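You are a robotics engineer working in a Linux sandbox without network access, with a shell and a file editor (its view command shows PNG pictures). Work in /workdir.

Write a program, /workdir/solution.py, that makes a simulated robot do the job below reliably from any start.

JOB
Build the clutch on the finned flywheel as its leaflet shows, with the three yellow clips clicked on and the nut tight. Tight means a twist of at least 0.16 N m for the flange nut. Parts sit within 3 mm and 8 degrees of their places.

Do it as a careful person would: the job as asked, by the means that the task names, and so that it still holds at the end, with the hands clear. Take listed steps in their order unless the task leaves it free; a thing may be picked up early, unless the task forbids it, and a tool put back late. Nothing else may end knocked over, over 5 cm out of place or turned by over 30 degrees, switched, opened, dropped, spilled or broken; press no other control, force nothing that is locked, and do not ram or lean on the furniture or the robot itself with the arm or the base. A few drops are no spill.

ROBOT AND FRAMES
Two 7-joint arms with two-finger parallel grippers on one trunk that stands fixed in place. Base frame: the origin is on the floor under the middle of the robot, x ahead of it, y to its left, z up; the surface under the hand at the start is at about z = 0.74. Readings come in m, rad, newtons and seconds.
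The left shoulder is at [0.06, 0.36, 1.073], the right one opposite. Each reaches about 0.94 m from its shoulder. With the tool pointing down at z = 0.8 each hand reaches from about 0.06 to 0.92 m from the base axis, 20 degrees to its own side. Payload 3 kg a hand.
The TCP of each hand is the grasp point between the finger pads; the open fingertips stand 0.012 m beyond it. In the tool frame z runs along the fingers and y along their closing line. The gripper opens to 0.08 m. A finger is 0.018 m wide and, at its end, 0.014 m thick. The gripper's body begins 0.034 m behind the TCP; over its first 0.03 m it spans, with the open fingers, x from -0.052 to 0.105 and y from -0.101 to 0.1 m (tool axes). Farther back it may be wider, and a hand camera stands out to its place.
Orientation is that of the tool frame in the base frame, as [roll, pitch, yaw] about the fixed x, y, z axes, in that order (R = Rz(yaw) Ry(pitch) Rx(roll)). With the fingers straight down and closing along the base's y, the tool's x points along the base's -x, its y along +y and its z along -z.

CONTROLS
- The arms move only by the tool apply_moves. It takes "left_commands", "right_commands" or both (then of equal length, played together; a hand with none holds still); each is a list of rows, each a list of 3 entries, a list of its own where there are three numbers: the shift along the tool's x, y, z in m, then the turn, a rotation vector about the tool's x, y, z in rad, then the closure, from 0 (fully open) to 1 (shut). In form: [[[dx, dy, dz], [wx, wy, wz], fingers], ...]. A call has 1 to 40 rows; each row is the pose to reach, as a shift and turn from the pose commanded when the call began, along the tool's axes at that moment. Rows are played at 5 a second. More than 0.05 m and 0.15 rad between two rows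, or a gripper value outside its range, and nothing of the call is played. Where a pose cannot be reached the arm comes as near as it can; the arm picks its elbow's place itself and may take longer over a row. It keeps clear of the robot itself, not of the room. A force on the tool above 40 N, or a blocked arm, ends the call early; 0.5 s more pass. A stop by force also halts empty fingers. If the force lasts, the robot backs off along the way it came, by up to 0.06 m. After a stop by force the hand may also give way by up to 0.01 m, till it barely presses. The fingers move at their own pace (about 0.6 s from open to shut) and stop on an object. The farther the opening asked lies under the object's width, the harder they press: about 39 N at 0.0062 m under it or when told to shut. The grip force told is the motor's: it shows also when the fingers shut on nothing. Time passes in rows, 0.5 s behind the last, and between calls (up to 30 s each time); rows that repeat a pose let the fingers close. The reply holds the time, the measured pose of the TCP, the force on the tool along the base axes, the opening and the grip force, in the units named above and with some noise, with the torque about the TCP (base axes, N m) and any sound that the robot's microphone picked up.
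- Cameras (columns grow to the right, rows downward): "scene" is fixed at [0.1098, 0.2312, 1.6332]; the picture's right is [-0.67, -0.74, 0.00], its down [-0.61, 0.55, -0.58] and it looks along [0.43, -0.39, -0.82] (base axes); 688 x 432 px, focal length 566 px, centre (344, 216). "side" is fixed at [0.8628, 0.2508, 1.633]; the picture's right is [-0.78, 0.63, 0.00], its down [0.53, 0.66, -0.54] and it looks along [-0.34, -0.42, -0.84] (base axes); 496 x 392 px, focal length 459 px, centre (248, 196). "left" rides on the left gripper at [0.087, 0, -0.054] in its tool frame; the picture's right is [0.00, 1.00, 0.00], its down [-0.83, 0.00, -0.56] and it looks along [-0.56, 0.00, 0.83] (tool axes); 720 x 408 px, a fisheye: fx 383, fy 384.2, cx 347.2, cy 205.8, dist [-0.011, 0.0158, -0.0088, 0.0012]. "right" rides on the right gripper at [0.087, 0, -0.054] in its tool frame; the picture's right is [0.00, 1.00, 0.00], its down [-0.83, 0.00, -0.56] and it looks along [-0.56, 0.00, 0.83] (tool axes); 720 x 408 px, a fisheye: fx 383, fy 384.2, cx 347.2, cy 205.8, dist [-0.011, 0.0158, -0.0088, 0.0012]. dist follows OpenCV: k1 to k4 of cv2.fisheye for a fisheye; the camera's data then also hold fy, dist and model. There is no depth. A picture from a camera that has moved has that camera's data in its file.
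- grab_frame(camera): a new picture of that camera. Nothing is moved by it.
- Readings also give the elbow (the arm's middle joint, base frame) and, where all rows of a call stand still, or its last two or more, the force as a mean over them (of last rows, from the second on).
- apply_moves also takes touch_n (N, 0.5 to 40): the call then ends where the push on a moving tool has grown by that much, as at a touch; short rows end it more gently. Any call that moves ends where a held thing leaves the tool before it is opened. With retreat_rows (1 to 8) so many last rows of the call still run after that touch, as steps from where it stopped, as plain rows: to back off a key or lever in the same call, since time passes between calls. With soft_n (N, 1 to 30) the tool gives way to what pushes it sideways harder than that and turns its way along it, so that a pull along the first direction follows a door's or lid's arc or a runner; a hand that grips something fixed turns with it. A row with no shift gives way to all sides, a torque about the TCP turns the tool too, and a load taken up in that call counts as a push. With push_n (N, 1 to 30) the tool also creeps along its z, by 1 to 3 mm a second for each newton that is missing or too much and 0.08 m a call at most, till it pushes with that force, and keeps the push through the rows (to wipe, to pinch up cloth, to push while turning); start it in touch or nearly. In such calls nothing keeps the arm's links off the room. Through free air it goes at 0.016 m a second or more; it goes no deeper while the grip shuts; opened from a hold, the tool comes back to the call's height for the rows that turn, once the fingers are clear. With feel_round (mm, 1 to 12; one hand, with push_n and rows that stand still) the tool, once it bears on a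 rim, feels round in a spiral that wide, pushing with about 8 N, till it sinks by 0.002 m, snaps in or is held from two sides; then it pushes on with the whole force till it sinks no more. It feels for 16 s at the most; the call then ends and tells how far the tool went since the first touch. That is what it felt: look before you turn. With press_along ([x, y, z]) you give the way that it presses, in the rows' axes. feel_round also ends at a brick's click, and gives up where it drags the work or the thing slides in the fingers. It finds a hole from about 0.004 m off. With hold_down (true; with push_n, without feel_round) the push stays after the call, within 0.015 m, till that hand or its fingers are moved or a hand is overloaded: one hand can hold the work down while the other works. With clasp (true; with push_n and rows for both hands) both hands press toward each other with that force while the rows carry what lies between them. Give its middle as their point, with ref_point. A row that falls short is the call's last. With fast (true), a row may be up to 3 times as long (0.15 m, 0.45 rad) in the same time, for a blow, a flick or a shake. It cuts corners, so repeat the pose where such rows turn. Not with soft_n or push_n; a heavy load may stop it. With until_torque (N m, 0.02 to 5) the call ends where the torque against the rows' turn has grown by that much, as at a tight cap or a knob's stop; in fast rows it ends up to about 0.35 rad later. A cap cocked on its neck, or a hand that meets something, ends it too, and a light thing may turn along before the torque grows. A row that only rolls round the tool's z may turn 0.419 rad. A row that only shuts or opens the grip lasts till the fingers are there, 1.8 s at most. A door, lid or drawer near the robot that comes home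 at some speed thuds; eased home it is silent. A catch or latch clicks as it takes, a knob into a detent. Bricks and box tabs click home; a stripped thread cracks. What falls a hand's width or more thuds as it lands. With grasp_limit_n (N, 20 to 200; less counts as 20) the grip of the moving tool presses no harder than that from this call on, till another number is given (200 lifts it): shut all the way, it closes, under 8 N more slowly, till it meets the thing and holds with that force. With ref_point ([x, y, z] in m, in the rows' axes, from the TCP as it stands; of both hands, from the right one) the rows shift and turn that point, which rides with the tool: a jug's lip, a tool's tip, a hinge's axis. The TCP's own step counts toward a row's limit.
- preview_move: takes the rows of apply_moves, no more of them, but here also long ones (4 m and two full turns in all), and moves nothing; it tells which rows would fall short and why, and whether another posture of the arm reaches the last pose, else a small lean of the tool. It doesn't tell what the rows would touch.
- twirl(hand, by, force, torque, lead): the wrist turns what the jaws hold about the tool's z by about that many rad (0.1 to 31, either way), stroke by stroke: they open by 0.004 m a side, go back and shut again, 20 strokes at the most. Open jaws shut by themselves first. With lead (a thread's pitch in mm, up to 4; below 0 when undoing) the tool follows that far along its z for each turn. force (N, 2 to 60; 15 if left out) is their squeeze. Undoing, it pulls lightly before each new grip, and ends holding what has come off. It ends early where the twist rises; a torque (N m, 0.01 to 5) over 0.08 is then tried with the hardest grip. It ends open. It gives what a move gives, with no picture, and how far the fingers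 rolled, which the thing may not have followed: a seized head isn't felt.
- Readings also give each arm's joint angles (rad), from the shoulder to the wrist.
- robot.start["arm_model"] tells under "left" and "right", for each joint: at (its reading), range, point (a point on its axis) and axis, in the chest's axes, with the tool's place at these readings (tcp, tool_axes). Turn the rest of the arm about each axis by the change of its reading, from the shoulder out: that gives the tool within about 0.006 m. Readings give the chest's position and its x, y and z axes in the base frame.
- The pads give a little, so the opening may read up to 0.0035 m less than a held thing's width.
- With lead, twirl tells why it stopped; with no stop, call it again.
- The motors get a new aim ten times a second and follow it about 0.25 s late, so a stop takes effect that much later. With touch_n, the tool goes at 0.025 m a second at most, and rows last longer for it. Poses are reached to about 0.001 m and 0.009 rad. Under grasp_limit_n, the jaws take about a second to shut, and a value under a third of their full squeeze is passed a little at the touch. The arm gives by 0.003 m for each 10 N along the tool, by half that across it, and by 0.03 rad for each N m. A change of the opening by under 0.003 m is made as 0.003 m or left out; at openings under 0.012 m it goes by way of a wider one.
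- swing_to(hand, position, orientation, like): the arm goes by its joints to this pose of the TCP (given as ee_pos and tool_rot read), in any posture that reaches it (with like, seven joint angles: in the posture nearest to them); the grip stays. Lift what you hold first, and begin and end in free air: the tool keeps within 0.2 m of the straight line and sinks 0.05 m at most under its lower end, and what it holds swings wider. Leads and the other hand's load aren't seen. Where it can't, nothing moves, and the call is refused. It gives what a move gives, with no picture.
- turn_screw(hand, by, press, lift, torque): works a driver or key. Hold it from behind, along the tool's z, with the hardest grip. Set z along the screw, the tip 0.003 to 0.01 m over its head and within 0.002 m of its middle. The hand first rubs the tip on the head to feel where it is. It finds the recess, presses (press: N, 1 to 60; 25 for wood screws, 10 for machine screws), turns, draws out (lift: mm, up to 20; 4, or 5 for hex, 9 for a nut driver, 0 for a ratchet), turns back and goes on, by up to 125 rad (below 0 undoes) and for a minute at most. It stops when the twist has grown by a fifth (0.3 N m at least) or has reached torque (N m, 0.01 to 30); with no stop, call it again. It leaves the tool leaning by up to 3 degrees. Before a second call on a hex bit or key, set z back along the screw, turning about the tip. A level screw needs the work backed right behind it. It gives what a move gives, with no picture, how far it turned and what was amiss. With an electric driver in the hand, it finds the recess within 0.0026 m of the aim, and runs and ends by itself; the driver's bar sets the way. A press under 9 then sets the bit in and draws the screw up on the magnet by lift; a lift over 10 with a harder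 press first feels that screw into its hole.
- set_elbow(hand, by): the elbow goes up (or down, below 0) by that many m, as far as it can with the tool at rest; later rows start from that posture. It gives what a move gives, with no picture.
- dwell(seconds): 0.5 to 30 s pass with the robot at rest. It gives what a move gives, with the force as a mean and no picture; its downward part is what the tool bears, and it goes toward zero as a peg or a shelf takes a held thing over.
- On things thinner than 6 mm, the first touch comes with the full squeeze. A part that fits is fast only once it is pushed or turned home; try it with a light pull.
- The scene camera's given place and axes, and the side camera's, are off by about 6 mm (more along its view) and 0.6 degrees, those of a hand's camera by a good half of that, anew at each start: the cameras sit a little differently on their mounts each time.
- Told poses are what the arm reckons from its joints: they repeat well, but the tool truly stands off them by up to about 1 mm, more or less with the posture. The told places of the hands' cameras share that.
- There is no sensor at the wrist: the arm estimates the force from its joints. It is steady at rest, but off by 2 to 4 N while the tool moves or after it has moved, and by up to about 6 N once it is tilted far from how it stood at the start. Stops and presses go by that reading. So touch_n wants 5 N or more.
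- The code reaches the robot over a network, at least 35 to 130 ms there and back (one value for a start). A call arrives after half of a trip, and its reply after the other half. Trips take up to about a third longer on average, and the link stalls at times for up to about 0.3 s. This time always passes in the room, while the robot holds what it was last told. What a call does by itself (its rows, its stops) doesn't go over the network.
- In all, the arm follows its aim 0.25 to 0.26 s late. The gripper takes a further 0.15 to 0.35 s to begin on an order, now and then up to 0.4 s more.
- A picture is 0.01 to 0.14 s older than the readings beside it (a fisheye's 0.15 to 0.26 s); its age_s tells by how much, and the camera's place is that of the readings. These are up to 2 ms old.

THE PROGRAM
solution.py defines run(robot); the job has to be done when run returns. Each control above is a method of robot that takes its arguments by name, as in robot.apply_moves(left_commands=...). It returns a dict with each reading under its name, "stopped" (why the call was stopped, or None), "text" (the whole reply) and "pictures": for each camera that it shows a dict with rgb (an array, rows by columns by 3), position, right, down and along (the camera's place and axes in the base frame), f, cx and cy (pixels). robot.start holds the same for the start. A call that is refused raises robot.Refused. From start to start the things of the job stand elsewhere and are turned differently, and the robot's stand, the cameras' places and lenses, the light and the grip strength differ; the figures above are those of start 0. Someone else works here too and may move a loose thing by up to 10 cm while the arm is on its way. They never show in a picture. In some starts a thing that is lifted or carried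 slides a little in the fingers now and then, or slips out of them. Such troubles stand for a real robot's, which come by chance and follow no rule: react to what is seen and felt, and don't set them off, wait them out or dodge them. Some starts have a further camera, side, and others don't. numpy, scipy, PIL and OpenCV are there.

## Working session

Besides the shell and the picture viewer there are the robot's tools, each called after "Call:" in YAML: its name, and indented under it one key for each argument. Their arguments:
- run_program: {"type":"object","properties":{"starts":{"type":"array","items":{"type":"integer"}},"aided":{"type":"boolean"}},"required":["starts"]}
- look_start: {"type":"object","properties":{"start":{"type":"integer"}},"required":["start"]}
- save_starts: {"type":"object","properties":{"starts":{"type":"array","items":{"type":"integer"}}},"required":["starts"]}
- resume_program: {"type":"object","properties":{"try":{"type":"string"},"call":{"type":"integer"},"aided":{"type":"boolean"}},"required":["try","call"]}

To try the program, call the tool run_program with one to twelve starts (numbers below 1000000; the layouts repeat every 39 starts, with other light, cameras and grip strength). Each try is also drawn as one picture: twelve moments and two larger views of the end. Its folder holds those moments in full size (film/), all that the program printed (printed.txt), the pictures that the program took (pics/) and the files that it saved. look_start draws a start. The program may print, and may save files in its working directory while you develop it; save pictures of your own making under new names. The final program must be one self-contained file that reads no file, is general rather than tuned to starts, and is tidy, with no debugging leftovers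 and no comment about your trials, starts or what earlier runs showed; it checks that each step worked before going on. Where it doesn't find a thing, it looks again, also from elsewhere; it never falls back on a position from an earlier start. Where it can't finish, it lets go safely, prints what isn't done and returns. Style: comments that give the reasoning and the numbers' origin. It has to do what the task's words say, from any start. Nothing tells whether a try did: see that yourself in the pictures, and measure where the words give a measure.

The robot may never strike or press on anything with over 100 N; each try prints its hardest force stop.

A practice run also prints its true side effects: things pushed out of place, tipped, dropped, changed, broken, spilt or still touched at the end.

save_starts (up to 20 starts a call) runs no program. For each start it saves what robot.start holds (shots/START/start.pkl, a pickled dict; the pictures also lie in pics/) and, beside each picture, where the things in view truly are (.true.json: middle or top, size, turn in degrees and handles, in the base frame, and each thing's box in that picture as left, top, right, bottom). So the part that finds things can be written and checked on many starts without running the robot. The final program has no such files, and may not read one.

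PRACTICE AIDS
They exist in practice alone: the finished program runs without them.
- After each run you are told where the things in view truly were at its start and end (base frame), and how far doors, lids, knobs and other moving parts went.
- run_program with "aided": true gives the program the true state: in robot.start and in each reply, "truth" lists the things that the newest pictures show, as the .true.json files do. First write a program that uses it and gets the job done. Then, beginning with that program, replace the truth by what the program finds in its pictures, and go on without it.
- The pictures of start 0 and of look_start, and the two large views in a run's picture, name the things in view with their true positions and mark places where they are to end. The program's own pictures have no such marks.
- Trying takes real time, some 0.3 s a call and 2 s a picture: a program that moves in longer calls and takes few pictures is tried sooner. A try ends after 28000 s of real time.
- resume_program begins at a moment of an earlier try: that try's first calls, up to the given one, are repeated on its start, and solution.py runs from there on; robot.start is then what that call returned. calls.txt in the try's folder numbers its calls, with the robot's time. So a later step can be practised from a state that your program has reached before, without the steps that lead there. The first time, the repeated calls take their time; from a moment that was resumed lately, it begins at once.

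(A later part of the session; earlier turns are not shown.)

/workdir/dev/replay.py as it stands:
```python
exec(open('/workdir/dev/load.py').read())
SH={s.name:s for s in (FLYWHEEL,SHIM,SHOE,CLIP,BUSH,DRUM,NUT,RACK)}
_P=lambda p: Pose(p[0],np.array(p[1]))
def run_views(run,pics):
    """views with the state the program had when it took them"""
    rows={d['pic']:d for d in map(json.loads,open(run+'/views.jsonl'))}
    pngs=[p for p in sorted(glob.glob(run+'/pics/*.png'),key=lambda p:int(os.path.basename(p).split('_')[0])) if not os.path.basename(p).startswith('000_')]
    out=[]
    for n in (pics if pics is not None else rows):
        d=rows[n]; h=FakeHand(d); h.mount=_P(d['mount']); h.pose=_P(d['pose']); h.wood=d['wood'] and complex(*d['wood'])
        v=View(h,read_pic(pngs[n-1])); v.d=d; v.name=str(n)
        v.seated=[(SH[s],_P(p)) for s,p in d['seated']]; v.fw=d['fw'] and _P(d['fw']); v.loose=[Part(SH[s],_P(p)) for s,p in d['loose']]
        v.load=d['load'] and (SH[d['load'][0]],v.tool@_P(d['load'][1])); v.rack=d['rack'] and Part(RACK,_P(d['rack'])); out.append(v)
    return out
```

```bash
cd /workdir; wc -l src/*.py; cat tmp/h1.py; cat src/50_bench.py
```

```text
   77 src/10_base.py
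  199 src/20_shapes.py
  274 src/30_vision.py
  146 src/40_hand.py
  163 src/50_bench.py
  156 src/60_plan.py
  523 src/70_job.py
 1538 total
exec(open('/workdir/dev/replay.py').read())
for run in ('runs/019_start40','runs/019_start46'):
    vs=run_views(run,[13,14]); b=Bench(); sh=[p for p in vs[0].loose if p.shape is SHIM]
    b.rack=find_rack(vs,np.append(sorted(sh,key=lambda p:p.middle[1])[1].middle[:2],0.74))
    for s in sh:
        p=b.find_rest(vs,s); print(p.pos,p.tilt,match(vs,SHIM,p))
vs=load_views('runs/007_start0/v005*.pkl')+load_views('runs/007_start0/v013*.pkl')
for v in vs: v.hand.wood=np.median(v.chroma[v.clear>0],axis=0)@(1,1j)
for c in ((0.594,0.01),(0.591,0.052)):
    p=b.find_rest(vs,Part(SHIM,Pose((*c,0.75)))); print(p.pos,p.tilt,match(vs,SHIM,p))


# ---------------------------------------------------------------------------
# What stands where
# ---------------------------------------------------------------------------

TABLE = 0.74            # about; measured more closely at the flywheel
CELL = 5 * MM
TALL = 0.45             # height given to a wall: above the wrist at any work pose
KIT = {DRUM: 1, BUSH: 1, SHOE: 3, NUT: 1, CLIP: 3, SHIM: 3}


class Part:
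    def __init__(self, shape, pose):
        self.shape, self.pose = shape, pose

    @property
    def middle(self):
        return self.pose(self.shape.middle)

    @property
    def yaw(self):
        return self.pose.yaw if self.shape.period else 0.0

    def rims(self):
        return np.vstack(corners(self.shape, self.pose))

    def hide_in(self, view):
        for points in corners(self.shape, self.pose):
            view.cover(points)


def on_table(shape):
    """The doubt in the pose of a part whose height is known."""
    return spread(3, 0.1, 0, 0.05 * bool(shape.period))


def share_coloured(view, points, colour):
    """The share of these points that the picture shows in this colour; hidden ones count half."""
    pixels = view.project(points)
    shown = view.shows(pixels)
    return np.sum(shown & (abs(view.colour(pixels) - colour[0]) < colour[1])) / ((len(points) + shown.sum()) / 2)


def coloured(view, shape, pose):
    return share_coloured(view, pose(shape.skin), shape.colour) > 0.45


def find(views, shape, level, count):
    """The likeliest poses of a part in pictures from on high, best first."""
    seen = []
    for view in views:
        # From 0.3 m up, the picture is sharp enough within 0.19 m of this point.
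        ahead = view.camera.pos + 0.13 * heading(bearing(view.camera.axes[:, 2]))
        for score, pose in search(view, shape, np.append(ahead[:2], level), 0.19, max(MM, shape.radius / 30)):
            pose = fit([view], shape, pose, spread(2, turn=0.05), (3, 2, 2))
            # The leaflet shows the same parts, but not with wood all round them.
            around = arc(shape.radius / MM + 8, 0)[:, :3] + pose(shape.middle)
            if coloured(view, shape, pose) and share_coloured(view, around, WOOD) > 0.2:
                seen.append((score * match([view], shape, pose), pose))
    poses = []
    for merit, pose in sorted(seen, key=lambda s: -s[0]):
        if merit > 0.33 and all(apart(pose(shape.middle), p(shape.middle)) > max(shape.radius, 0.014) for p in poses):
            poses.append(pose)
    return poses[:count]


def find_rack(views, near):
    poses = [fit(views, RACK, pose, on_table(RACK))
             for view in views for _, pose in search(view, RACK, near, 0.075, 0.7 * MM, 3)]
    pose = max(poses, key=lambda p: match(views, RACK, p), default=None)
    if pose is None or match(views, RACK, pose) < 0.35:
        raise Trouble("the shims' rack is not to be seen")
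    return Part(RACK, pose)


class Bench:
    """The table with the kit on it, and whatever else stands in the hands' way."""

    def __init__(self):
        self.level = TABLE
        self.flywheel, self.rack, self.loose = None, None, []
        self.seated = []                    # (shape, pose on the flywheel)
        self.fixtures = np.zeros((0, 3))    # points on the walls, the leaflet and other people's things
        self.bare = np.zeros((0, 3))        # points well inside the table top

    def parts(self):
        return [part for part in [self.flywheel, self.rack] + self.loose if part]

    def obstacles(self, *but):
        return np.vstack([self.fixtures] + [part.rims() for part in self.parts() if part not in but])

    def count_seated(self, shape):
        return sum(s is shape for s, _ in self.seated)

    def on_rack(self, point):
        return (abs(self.rack.pose.inverse()(point)[:2]) < (0.062, 0.014)).all()

    def off_rib(self, point):
        """How far along the rack a point lies from the middle of the nearest rib, in mm."""
        return min((self.rack.pose.inverse()(point)[0] / MM - rib for rib in RIBS), key=abs)

    def find_rest(self, views, shim):
        """How a shim lies: flat on the table, the rack or a rib, or leaning on a rib at 35 degrees."""
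        poses = []
        for height, tilt in ((0, 0), (RACK_TOP, 0), (RIB_TOP, 0), (10.5, 0.6), (10.5, -0.6)):
            centre = np.append(shim.middle[:2], self.level + height * MM)
            for _, pose in search(views[0], SHIM, centre, 0.015, 0.4 * MM, 2):
                pose = Pose(pose.pos, spin(tilt * self.rack.pose.axes[:, 1]))
                poses.append(fit(views, SHIM, pose, spread(3, 0.5, 0.1 * bool(tilt))))
                poses[-1].pos[2] = centre[2]
        pose = max(poses, key=lambda p: match(views, SHIM, fit(views, SHIM, p, spread(1, 1))), default=None)
        if pose is None or not coloured(views[0], SHIM, pose):
            raise Trouble("a shim is not where it was")
        return pose

    def take_in(self, views):
        """Find all parts anew. Each is then left out of the pictures, lest a hole in it pass for a small part."""
        self.loose = []
        poses = find(views, FLYWHEEL, self.level, 1)
        if not poses:
            raise Trouble("the flywheel is not to be seen")
        whole = assembly(self.seated)
        nearest = sorted(views, key=lambda view: apart(view.tool.pos, poses[0].pos))[:3]
        self.flywheel = Part(whole, turn_to_match(nearest, whole, poses[0]))
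        for view in views:
            self.flywheel.hide_in(view)
        for shape, count in KIT.items():
            if count > self.count_seated(shape):
                # A shim lies up to 15 mm above the table; it is sought at a height in between.
                level = self.level + 11 * MM * (shape is SHIM)
                for pose in find(views, shape, level, count - self.count_seated(shape)):
                    self.loose.append(Part(shape, pose))
                    for view in views:
                        self.loose[-1].hide_in(view)
        self.map_out(views)

    def map_out(self, views):
        """Map the heights: a point in the air is free if some picture shows the table behind it."""
        grid = np.stack(np.meshgrid(np.arange(0.25, 1.15, CELL), np.arange(-0.8, 0.65, CELL), self.level,
                                    indexing="ij"), axis=-1)[:, :, 0]
        height = np.full(grid.shape[:2], TALL)
        for view in views:
            wood = abs(view.chroma @ (1, 1j) / view.hand.wood - WOOD[0]) < WOOD[1]
            wood = cv2.erode(wood.astype(np.uint8) & view.clear, np.ones((3, 3), np.uint8))
            for rise in np.arange(0, 0.13, 0.01):
                free = view.sample(wood, view.project(grid + rise * UP), cv2.INTER_NEAREST) > 0
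                height[free] = np.minimum(height[free], rise)
        for part in self.parts():
            height[np.linalg.norm((grid - part.middle)[..., :2], axis=2) < part.shape.radius + 0.02] = 0
        height[(height < 0.015) & (ndimage.grey_opening(height, 3) == 0)] = 0       # specks in the grain
        patches = ndimage.label(ndimage.binary_opening(height == 0, np.ones((5, 5))))[0]
        top = patches == np.bincount(patches[patches > 0]).argmax()
        height[:, ~top.any(axis=0)] = TALL
        for j in np.flatnonzero(top.any(axis=0)):
            first, last = np.flatnonzero(top[:, j])[[0, -1]]
            # On the robot's side the table just ends. On the far side the leaflet leans back at 61 degrees.
            height[:first, j] = 0
            height[last:, j] = np.minimum(1.8 * (grid[last:, j, 0] - grid[last, j, 0]), TALL)
        foot = ndimage.minimum_filter(height, 3)
        self.fixtures = np.vstack([(grid + (height - drop)[..., None] * UP)[(height - drop > foot) & (height > 0)]
                                   for drop in np.arange(0, TALL, 0.015)])
        self.bare = grid[::2, ::2][ndimage.binary_erosion(top, iterations=10)[::2, ::2]]
```

```bash
cd /workdir; cat src/10_base.py src/20_shapes.py src/30_vision.py
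```

```text
import cv2
import numpy as np
from scipy import fft, ndimage, spatial
from scipy.spatial.transform import Rotation

MM = 0.001
TURN = 2 * np.pi
UP = np.array([0.0, 0.0, 1.0])


class Trouble(Exception):
    """A step did not work out; the text says what was seen or felt."""


# ---------------------------------------------------------------------------
# Frames
# ---------------------------------------------------------------------------

def spin(vector):
    return Rotation.from_rotvec(vector).as_matrix()


def heading(angle):
    return np.array([np.cos(angle), np.sin(angle), 0.0])


def bearing(vector):
    return np.arctan2(vector[1], vector[0])


def wrap(angle, period=TURN):
    return (angle + period / 2) % period - period / 2


def apart(a, b):
    """Distance between two points as seen from above."""
    return np.hypot(a[0] - b[0], a[1] - b[1])


class Pose:
    def __init__(self, pos=(0, 0, 0), axes=np.eye(3)):
        self.pos = np.array(pos, float)
        self.axes = axes

    @classmethod
    def flat(cls, pos, yaw=0.0):
        return cls(pos, spin(yaw * UP))

    def __call__(self, points):
        return np.asarray(points, float) @ self.axes.T + self.pos

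    def __matmul__(self, other):
        return Pose(self(other.pos), self.axes @ other.axes)

    def inverse(self):
        return Pose(-self.pos @ self.axes, self.axes.T)

    def nudged(self, step):
        """Shifted by step[:3] and turned about its own origin by step[3:]."""
        return Pose(self.pos + step[:3], spin(step[3:]) @ self.axes)

    @property
    def yaw(self):
        return bearing(self.axes[:, 0])

    @property
    def tilt(self):
        return np.arccos(np.clip(self.axes[2, 2], -1, 1))


def tool_axes(yaw, lean=0.0):
    """Fingers down. At yaw 0 the camera is on the robot's side and looks ahead.

    A lean turns the tool about its closing line; above 0 it lowers the camera.
    """
    return spin(yaw * UP) @ spin([0, -lean, 0]) @ np.diag([-1.0, 1.0, -1.0])


# ---------------------------------------------------------------------------
# The parts. Sizes are in mm, measured in calibrated pictures of the kit; a
# part's origin is in the middle of its underside.
# ---------------------------------------------------------------------------

RING = 25.35            # radius on which the flywheel's pins stand
GUIDE = 1.257           # from a pivot pin anticlockwise to its shoe's guide pin
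DISC_TOP = 20.0
PIVOT_TOP = 39.6
COLLAR_TOP = 30.0
SHAFT_TOP = 60.0
STUD_TOP = 72.5
THIRDS = np.arange(3) * TURN / 3

# Colours as multiples of the table's own, each with the leeway that shade and glare call for.
WOOD = (1.05, 0.33)
GREY = (0.2, 0.45)
COPPER = (1.8 - 0.1j, 0.5)
BRONZE = (1.8 + 0.8j, 0.7)
YELLOW = (3.0 + 2.0j, 1.8)


def arc(radius, z, start=0.0, end=TURN, at=(0, 0), count=None):
    """Points on a level circle, each with the direction in which the edge runs."""
    count = count or int(np.clip(radius * abs(end - start) / 1.5, 8, 60))
    a = start + (np.arange(count) + 0.5) * (end - start) / count
    c, s, o = np.cos(a), np.sin(a), np.zeros(count)
    return np.c_[(at[0] + radius * c) * MM, (at[1] + radius * s) * MM, o + z * MM, -s, c, o]


def line(a, b, count=5):
    a, b = np.array(a, float), np.array(b, float)
    along = (b - a) / np.linalg.norm(b - a)
    points = a + np.linspace(0.15, 0.85, count)[:, None] * (b - a)
    return np.c_[points * MM, np.tile(along, (count, 1))]


def polygon(corners, z, count=5):
    return np.vstack([line((*a[:2], z), (*b[:2], z), count)
                      for a, b in zip(corners, np.roll(corners, 1, axis=0))])


def facing(eye, at=(0, 0)):
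    return bearing(eye[:2] / MM - np.asarray(at)[:2])


def near(eye, radius, z, at=(0, 0), half=1.3):
    """The stretch of a circle that is turned toward the eye."""
    a = facing(eye, at)
    return arc(radius, z, a - half, a + half, at)


def far(eye, radius, z, at=(0, 0), half=1.6):
    a = facing(eye, at) + np.pi
    return arc(radius, z, a - half, a + half, at)


def flanks(eye, radius, low, high, at=(0, 0), count=5):
    """The two outlines of an upright cylinder."""
    half = np.arccos(min(1.0, radius / max(apart(eye / MM, at), 1e-6)))
    feet = [np.asarray(at)[:2] + radius * heading(facing(eye, at) + s * half)[:2] for s in (1, -1)]
    return np.vstack([line((*foot, low), (*foot, high), count) for foot in feet])


def moved(edges, pose):
    return np.c_[pose(edges[:, :3]), edges[:, 3:] @ pose.axes.T]


class Shape:
    """What a part looks like.

    face     edges of its level top face, which look the same from everywhere
    sides    function of the eye: edges that shift with the point of view
    solids   upright cylinders (x, y, radius, low, high) that make up its bulk
    skin     points on its top where its colour shows
    colour   that colour and its leeway (see View.colour)
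    period   turn after which it looks the same; 0 for a round part
    """

    def __init__(self, name, face, sides, solids, skin, colour, period=0.0):
        self.name, self.face, self.sides, self.period = name, np.vstack(face), sides, period
        self.skin, self.colour = skin[:, :3], colour
        self.solids = np.array(solids, float) * MM
        self.height = self.solids[:, 4].max()
        self.middle = np.append(self.solids[:, :2].mean(axis=0), 0.0)
        self.radius = max(apart(s, self.middle) + s[2] for s in self.solids)

    def edges(self, eye):
        return np.vstack(self.sides(eye))


def hidden(points, eye, solids):
    """Which of the points lie behind one of the cylinders."""
    ray = eye - points
    x, y, radius, low, high = solids.T[:, :, None]
    rise = np.where(abs(ray[:, 2]) < 1e-6, 1e-6, ray[:, 2])
    ends = np.sort([(low - points[:, 2]) / rise, (high - 0.3 * MM - points[:, 2]) / rise], axis=0)
    first, last = np.maximum(ends[0], 0), np.minimum(ends[1], 1)
    dx, dy = x - points[:, 0], y - points[:, 1]
    s = (dx * ray[:, 0] + dy * ray[:, 1]) / (ray[:, 0] ** 2 + ray[:, 1] ** 2 + 1e-12)
    s = np.clip(s, first, last)
    miss = np.hypot(dx - s * ray[:, 0], dy - s * ray[:, 1])
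    # The 0.3 mm keep a cylinder from hiding its own outline.
    return ((first < last) & (miss < radius - 0.3 * MM)).any(axis=0)


PIVOTS = [RING * heading(a)[:2] for a in THIRDS]
GUIDES = [RING * heading(a + GUIDE)[:2] for a in THIRDS]


def flywheel_sides(eye):
    edges = [far(eye, 50, 19.8, half=2.0), near(eye, 50, 0.0, half=1.0),
             near(eye, 12.7, DISC_TOP), far(eye, 12.7, 29.8),
             flanks(eye, 5.85, 36, 59, count=9), flanks(eye, 3.95, 63, 71)]
    for pivot, guide in zip(PIVOTS, GUIDES):
        edges += [flanks(eye, 3.9, 21, 38, pivot, 8), far(eye, 2.6, PIVOT_TOP, pivot, 1.0)[::2],
                  flanks(eye, 1.85, 23, 30, guide, 3)]
    return edges


FLYWHEEL = Shape(
    "flywheel", [arc(50, 19.8)], flywheel_sides,
    [(0, 0, 50, 0, 19.8), (0, 0, 12.7, 20, 30), (0, 0, 5.9, 30, SHAFT_TOP), (0, 0, 4, 60, STUD_TOP)]
    + [(*p, 3.9, 20, 38.5) for p in PIVOTS] + [(*g, 1.9, 20, 31) for g in GUIDES],
    arc(43, DISC_TOP), GREY, TURN / 3)

SHIM_THICK = 1.5
SHIM = Shape(
    "shim", [arc(8.4, SHIM_THICK), arc(4.4, SHIM_THICK)],
    lambda eye: [far(eye, 8.4, SHIM_THICK), near(eye, 8.4, 0), near(eye, 4.4, SHIM_THICK, half=1.5)],
    [(0, 0, 8.4, 0, SHIM_THICK)], arc(6.4, SHIM_THICK), COPPER)

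# The shims lie on the ribs of a wooden rack, or have slid off them. Its x axis runs along it.
RIBS, RIB_TOP, RACK_TOP = (-46, 0, 46), 15.0, 6.0
RACK_FACE = [polygon([(x - 5, -13), (x + 5, -13), (x + 5, 13), (x - 5, 13)], RIB_TOP) for x in RIBS]
RACK = Shape(
    "rack", RACK_FACE,
    lambda eye: RACK_FACE + [line((-60, y, RACK_TOP), (60, y, RACK_TOP), 24) for y in (-13, 13)],
    [(x, y, 5, RACK_TOP, RIB_TOP) for x in RIBS for y in (-9, 0, 9)]
    + [(x, 0, 13, 0, RACK_TOP) for x in range(-48, 49, 12)],
    line((-60, 0, RACK_TOP), (60, 0, RACK_TOP), 24), (1.2, 0.5), np.pi)

# A shoe's origin is the centre of its curve, which comes to lie on the shaft.
SHOE_TOP = 12.0
SHOE_FACE = [
    arc(4.35, SHOE_TOP, at=PIVOTS[0]), arc(2.95, SHOE_TOP, at=GUIDES[0]),
    arc(8.4, SHOE_TOP, -3.0, 0.0, PIVOTS[0]), arc(16.7, SHOE_TOP, 0.05, 1.45),
    arc(33.8, SHOE_TOP, 0.0, 1.45), arc(36.15, SHOE_TOP, 0.3, 1.45),
    line((*17 * heading(1.53)[:2], SHOE_TOP), (*34 * heading(1.53)[:2], SHOE_TOP), 8),
    polygon([(25.1, 14.3), (19.0, 10.8), (15.5, 20.3)], SHOE_TOP, 4)]
SHOE = Shape(
    "shoe", SHOE_FACE, lambda eye: SHOE_FACE,
    [(*PIVOTS[0], 8.4, 0, SHOE_TOP)]
    + [(*26.4 * heading(a)[:2], 9.7, 0, SHOE_TOP) for a in (0.35, 0.65, 0.95, 1.25)],
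    arc(30.5, SHOE_TOP, 0.2, 1.4), GREY, TURN)

CLIP_TOP = 8.7
CLIP = Shape(
    "clip", [arc(6.7, CLIP_TOP)],
    lambda eye: [far(eye, 6.85, CLIP_TOP - 0.6), near(eye, 6.85, 0), flanks(eye, 6.85, 0, 8, count=4)],
    [(0, 0, 6.85, 0, CLIP_TOP)], arc(4, CLIP_TOP), YELLOW)

BUSH_TOP = 32.0
BUSH = Shape(
    "bush", [arc(10.0, BUSH_TOP), arc(6.4, BUSH_TOP)],
    lambda eye: [far(eye, 10.2, BUSH_TOP - 0.7), near(eye, 6.4, BUSH_TOP - 0.5, half=1.5),
                 flanks(eye, 10.3, 15, 31, count=7), flanks(eye, 14, 0, 12), near(eye, 14, 0)],
    [(0, 0, 14, 0, 12.5), (0, 0, 10.3, 12.5, BUSH_TOP)], arc(8.2, BUSH_TOP), BRONZE)

DRUM_WEB, DRUM_TOP = 24.5, 38.5
DRUM_HOLES = [arc(5.5, DRUM_WEB, at=27.8 * heading(a), count=10) for a in np.arange(6) * TURN / 6]
DRUM = Shape(
    "drum", [arc(41, DRUM_WEB)] + DRUM_HOLES,
    lambda eye: [far(eye, 41, DRUM_WEB, half=1.8), near(eye, 41, 0, half=1.0), arc(17, DRUM_TOP),
                 near(eye, 11.2, DRUM_TOP, half=1.5)] + DRUM_HOLES,
    [(0, 0, 41, 0, DRUM_WEB), (0, 0, 17, DRUM_WEB, DRUM_TOP)], arc(37, DRUM_WEB), GREY, TURN / 6)

# The nut's x axis is square to a pair of its flats, 19 mm apart.
NUT_TOP = 14.0
NUT_FACE = [polygon([11.0 * heading((k + 0.5) * TURN / 6) for k in range(6)], NUT_TOP), arc(4.2, NUT_TOP)]
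NUT = Shape(
    "nut", NUT_FACE,
    lambda eye: NUT_FACE + [far(eye, 13.4, 2.2, half=1.7), near(eye, 13.4, 0, half=1.2)],
    [(0, 0, 13.4, 0, 2.4), (0, 0, 10.4, 2.4, NUT_TOP)], arc(7, NUT_TOP), GREY, TURN / 6)


def assembly(seated):
    """The flywheel with these (shape, seat) pairs on it, as one shape."""
    def sides(eye):
        return flywheel_sides(eye) + [moved(shape.edges(seat.inverse()(eye)), seat) for shape, seat in seated]

    solids = [FLYWHEEL.solids] + [
        np.c_[seat(shape.solids[:, :3] * (1, 1, 0))[:, :2], shape.solids[:, 2], shape.solids[:, 3:] + seat.pos[2]]
        for shape, seat in seated]
    whole = Shape("flywheel", [FLYWHEEL.face], sides, np.vstack(solids) / MM, arc(46, DISC_TOP), GREY, TURN / 3)
    whole.middle, whole.radius = FLYWHEEL.middle, FLYWHEEL.radius
    return whole


# ---------------------------------------------------------------------------
# Pictures
# ---------------------------------------------------------------------------

TIP = 12 * MM           # the fingertips stand this far beyond the TCP
WIDE = 80 * MM


def box(xs, ys, zs):
    return np.array([(x, y, z) for x in xs for y in ys for z in zs], float) * MM


def camera_pose(picture):
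    axes = np.array([picture["right"], picture["down"], picture["along"]]).T
    return Pose(picture["position"], Rotation.from_matrix(axes).as_matrix())


class View:
    """One picture of a hand's fisheye camera."""

    def __init__(self, hand, picture):
        self.hand, self.tool, self.opening = hand, hand.pose, hand.opening
        self.focal = np.array([picture["f"], picture.get("fy", picture["f"])])
        self.centre = np.array([picture["cx"], picture["cy"]])
        self.dist = np.append(np.asarray(picture["dist"])[::-1], 1.0)
        # In logarithms an edge is as strong in shade as in light; the 12 grey
        # levels that are added keep the grain of black areas from counting.
        smooth = cv2.GaussianBlur(picture["rgb"].astype(np.float32), (0, 0), 0.7)
        self.image = np.log(smooth + 12)
        tone = np.log(cv2.GaussianBlur(smooth, (0, 0), 0.7) + 3)
        self.chroma = tone[..., :2] - tone[..., 1:]
        self.clear = np.zeros(smooth.shape[:2], np.uint8)
        self.clear[3:-3, 3:-3] = 1
        half = self.opening / 2 / MM
        for s in (1, -1):
            pad = box((-9, 9), (s * half, s * (half + 14)), (-6, 12))
            root = box((-11, 11), (s * (half + 14), s * (half + 27)), (-26,))
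            self.cover(self.tool(pad))
            self.cover(self.tool(np.vstack([box((-9, 9), (s * (half + 6), s * (half + 15)), (-5,)), root])))

    @property
    def camera(self):
        return self.tool @ self.hand.mount

    def project(self, points):
        q = self.camera.inverse()(points)
        r = np.hypot(q[..., 0], q[..., 1]) + 1e-12
        angle = np.arctan2(r, q[..., 2])
        return q[..., :2] * (angle * np.polyval(self.dist, angle ** 2) / r)[..., None] * self.focal + self.centre

    def paint(self, mask, points, value, margin=2):
        """Fill the convex outline of these points in a mask."""
        hull = cv2.convexHull(np.round(self.project(points)).astype(np.int32))
        cv2.fillConvexPoly(mask, hull, value)
        cv2.polylines(mask, [hull], True, value, 2 * margin + 1)

    def cover(self, points):
        """Leave out of all measurements what lies behind these points."""
        self.paint(self.clear, points, 0)

    @staticmethod
    def sample(image, pixels, smooth=cv2.INTER_LINEAR):
        grid = np.atleast_2d(pixels[..., 0]), np.atleast_2d(pixels[..., 1])
        values = cv2.remap(image, *(g.astype(np.float32) for g in grid), smooth)
        return values.reshape(pixels.shape[:-1] + image.shape[2:])

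    def shows(self, pixels):
        return self.sample(self.clear, pixels, cv2.INTER_NEAREST) > 0

    def colour(self, pixels):
        """Red over green and green over blue, in logarithms, as one complex number.

        It is divided by the same for the table, which takes out the camera's cast.
        """
        return self.sample(self.chroma, pixels) @ (1, 1j) / self.hand.wood

    def misses(self, edges, reach):
        """Look across each edge for its image, up to reach pixels either way.

        Returns how far off it lies (NaN where there is none), and by how many
        pixels a shift of the point along the base axes would close that gap.
        """
        points = edges[:, :3]
        pixels = self.project(points)
        slope = np.stack([self.project(points + 1e-5 * e) - pixels for e in np.eye(3)], axis=2) / 1e-5
        along = np.einsum("nij,nj->ni", slope, edges[:, 3:])
        along /= np.linalg.norm(along, axis=1, keepdims=True) + 1e-9
        across = along[:, ::-1] * (1, -1)
        steps = np.arange(-reach - 1, reach + 1.1, 0.5)
        track = pixels[:, None] + steps[:, None] * across[:, None]
        # Three tracks side by side calm the grain.
        profile = sum(self.sample(self.image, track + s * along[:, None], cv2.INTER_CUBIC) for s in (-1, 0, 1)) / 3
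        grey = np.exp(profile)
        change = np.linalg.norm(grey[:, 2:] - grey[:, :-2], axis=2) / grey.mean(axis=(1, 2))[:, None]
        before, here, after = change[:, :-2], change[:, 1:-1], change[:, 2:]
        steps = steps[2:-2]
        # Of several edges take a strong and near one; 0.05 is twice the grain.
        merit = np.where((here >= before) & (here > after) & (here > 0.05),
                         np.minimum(here, 0.3) * np.exp(-(steps / reach) ** 2), 0)
        best = np.arange(len(points)), merit.argmax(axis=1)
        bend = before[best] - 2 * here[best] + after[best]
        gap = steps[best[1]] + 0.25 * (before[best] - after[best]) / np.minimum(bend, -1e-9)
        return np.where(merit[best] > 0, gap, np.nan), np.einsum("ni,nij->nj", across, slope)


def corners(shape, pose):
    """For each cylinder of a part, the points round its two rims."""
    rim = np.array([heading(a) for a in np.arange(24) * TURN / 24])
    return [pose(np.vstack([rim * radius + (x, y, z) for z in (low, high)]))
            for x, y, radius, low, high in shape.solids]


def visible_edges(view, shape, pose, behind=None):
    """The part's edges that this picture can show, in the base frame.

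    behind is another (shape, pose) that may hide some of them.
    """
    eye = pose.inverse()(view.camera.pos)
    edges = shape.edges(eye)
    edges = moved(edges[~hidden(edges[:, :3], eye, shape.solids)], pose)
    if behind:
        back = behind[1].inverse()
        edges = edges[~hidden(back(edges[:, :3]), back(view.camera.pos), behind[0].solids)]
    return edges[view.shows(view.project(edges[:, :3]))] if len(edges) else edges


def solve(rows, gaps, prior, reach):
    """Least squares in which stray edges count little; unknowns are in units of their spread."""
    step = np.zeros(len(prior))
    for scale in (reach, reach / 2, max(reach / 4, 0.5), max(reach / 4, 0.5)):
        # Neighbouring points of an edge err alike, so each counts as good to 1 px.
        weight = 1 / (1 + ((gaps - rows @ step) / scale) ** 2)
        step = np.linalg.solve(rows.T @ (rows * weight[:, None]) + np.eye(len(prior)),
                               rows.T @ (gaps * weight) - prior)
    return step


def spread(shift, height=0.0, tilt=0.0, turn=0.0):
    """How far a pose may be off, in mm and rad, as a matrix in the base axes."""
    return np.diag([shift * MM, shift * MM, height * MM, tilt, tilt, turn])


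def match(views, shape, pose, behind=None):
    """The share of the part's edges that the pictures show within a pixel of their place."""
    gaps = [view.misses(edges, 2)[0] for view in views
            if len(edges := visible_edges(view, shape, pose, behind))]
    gaps = np.concatenate(gaps) if gaps else np.zeros(0)
    return np.sum(abs(gaps) < 1) / max(len(gaps), 15)


def fit(views, shape, pose, doubt, reaches=(5, 3, 2, 2), behind=None):
    """Move a part's pose, within the doubt (see spread), till its edges lie on those pictured."""
    total = np.zeros(6)
    for reach in reaches:
        rows, gaps = [np.zeros((0, 6))], [np.zeros(0)]
        for view in views:
            edges = visible_edges(view, shape, pose, behind)
            if len(edges):
                gap, pull = view.misses(edges, reach)
                found = ~np.isnan(gap)
                rows.append(np.c_[pull, np.cross(edges[:, :3] - pose.pos, pull)][found] @ doubt)
                gaps.append(gap[found])
        step = solve(np.vstack(rows), np.concatenate(gaps), total, reach)
        total += step
        pose = pose.nudged(doubt @ step)
    return pose


def search(view, shape, centre, half, step, most=8):
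    """Level poses of a part within half of centre, as (score, pose), best first.

    The picture is redrawn as seen from above at the height of the part's top
    face, where that face has the same outline wherever it lies. Edges are
    compared by direction alone, as glare can make a dark part a bright one.
    """
    size = fft.next_fast_len(int(2 * (half + shape.radius) / step) + 4)
    offsets = (np.arange(size) - size // 2) * step
    x, y = np.meshgrid(centre[0] + offsets, centre[1] + offsets, indexing="ij")
    pixels = view.project(np.stack([x, y, np.full_like(x, centre[2] + shape.face[0, 2])], axis=-1))
    above = cv2.GaussianBlur(view.sample(view.image, pixels), (0, 0), 0.8)
    slope = cv2.Sobel(above, -1, 0, 1, scale=1 / 8) + 1j * cv2.Sobel(above, -1, 1, 0, scale=1 / 8)
    field = (slope ** 2).sum(axis=2)      # squaring makes opposite directions equal
    field *= ndimage.binary_erosion(view.shows(pixels), iterations=2) / (abs(field) + 0.04 ** 2)
    spectrum = fft.fft2(field.astype(np.complex64))
    turns = max(1, int(shape.period * shape.radius / (2.5 * step)))
    best, best_yaw = np.zeros((size, size)), np.zeros((size, size))
    for yaw in np.arange(turns) * shape.period / turns:
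        edges = moved(shape.face - np.r_[shape.middle, 0, 0, 0], Pose.flat((0, 0, 0), yaw))
        pattern = np.zeros((size, size), np.complex64)
        np.add.at(pattern, tuple(np.round(edges[:, :2].T / step).astype(int)), -(edges[:, 3] + 1j * edges[:, 4]) ** 2)
        score = fft.ifft2(spectrum * fft.fft2(pattern).conj()).real / len(edges)
        best_yaw[score > best] = yaw
        best = np.maximum(best, score)
    best[np.maximum(abs(x - centre[0]), abs(y - centre[1])) > half] = 0
    peaks = np.argwhere((best > 0.25) & (best == ndimage.maximum_filter(best, int(shape.radius / step) | 1)))
    peaks = sorted(map(tuple, peaks), key=lambda p: -best[p])[:most]
    return [(best[p], Pose.flat((x[p], y[p], centre[2]), best_yaw[p]) @ Pose(-shape.middle)) for p in peaks]


def turn_to_match(views, shape, pose, behind=None):
    """Try a round part's turn in steps of 2 degrees, for its pins or holes."""
    tries = [Pose.flat(pose.pos, yaw) for yaw in np.arange(0, shape.period, np.radians(2))]
    return max(tries, key=lambda p: match(views, shape, p, behind))


def pad_edges(view):
    """Straight edges of the black finger pads: a target fixed to the tool (mm, as pictured).

    They run so that the pad lies on the same side of each.
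    """
    half, edges = view.opening / 2 / MM, []
    for s in (1, -1):
        ends = [[(9, s * (half + 2), 10.6), (9, s * (half + 9.5), 10.6)],
                [(9, s * (half + 9.15), 10), (9, s * (half + 9.15), -4)],
                [(-9, s * (half + 8), -4.25), (-9, s * (half + 1), -4.25)]]
        edges += [line(*pair[::s], count=7) for pair in ends]
    return moved(np.vstack(edges), view.tool)


def find_pads(hand, view):
    """First correction of a camera's place: of all shifts up to 13 mm, the one that fits the pads."""
    edges = pad_edges(view)
    along = view.project(edges[:, :3] + 1e-4 * edges[:, 3:]) - view.project(edges[:, :3])
    inward = along[:, ::-1] * (-1, 1) / np.linalg.norm(along, axis=1, keepdims=True)
    steps = np.arange(-13, 13.1, 0.5) * MM
    shifts = np.stack(np.meshgrid(steps, steps, steps[::2]), axis=-1).reshape(-1, 3)
    grey, scores = view.image.mean(axis=2), []
    for some in np.array_split(shifts, 16):
        pixels = view.project(edges[:, :3] - (some @ view.camera.axes.T)[:, None])
        darker = view.sample(grey, pixels - 2 * inward) - view.sample(grey, pixels + 2 * inward)
        scores.append((np.clip(darker, -0.2, 0.4) * (pixels[..., 1] < len(grey) - 3)).sum(axis=1))
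    hand.mount = hand.mount @ Pose(shifts[np.concatenate(scores).argmax()])
    calibrate(hand, [view], reaches=(3, 2, 2))


def calibrate(hand, views, shape=None, pose=None, reaches=(6, 4, 3, 2, 2)):
    """Correct the place of a hand's camera on its mount.

    The finger pads fix it near the TCP. A part that was pictured from several
    sides also fixes its aim; that part's pose is found along with it.
    """
    # The mount is off by some 3 mm and 0.35 degrees; told poses, by 0.2 mm between nearby postures.
    scale = np.r_[[3 * MM] * 3, [0.006] * 3, np.diag(spread(10, 3, 0, 0.1)), [0.2 * MM] * 3 * len(views)]
    total = np.zeros(len(scale))
    total[:6] = np.r_[hand.mount.pos - hand.told_mount.pos,
                      Rotation.from_matrix(hand.mount.axes @ hand.told_mount.axes.T).as_rotvec()] / scale[:6]
    for reach in reaches:
        rows, gaps = [], []
        for i, view in enumerate(views):
            own = slice(12 + 3 * i, 15 + 3 * i)
            targets = [(pad_edges(view), None)]
            if shape:
                here = Pose(pose.pos + (total * scale)[own], pose.axes)
                targets.append((visible_edges(view, shape, here), here))
            for edges, here in targets:
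                if not len(edges):
                    continue
                gap, pull = view.misses(edges, reach)
                row = np.zeros((len(gap), len(scale)))
                row[:, :3] = -pull @ view.tool.axes
                row[:, 3:6] = -np.cross(edges[:, :3] - view.camera.pos, pull) @ view.tool.axes
                if here:
                    row[:, 6:12] = np.c_[pull, np.cross(edges[:, :3] - here.pos, pull)]
                    row[:, own] = pull
                rows.append(row[~np.isnan(gap)] * scale)
                gaps.append(gap[~np.isnan(gap)])
        step = solve(np.vstack(rows), np.concatenate(gaps), total, reach)
        total += step
        hand.mount = hand.mount.nudged((step * scale)[:6])
        if shape:
            pose = pose.nudged((step * scale)[6:12])
    return pose
```

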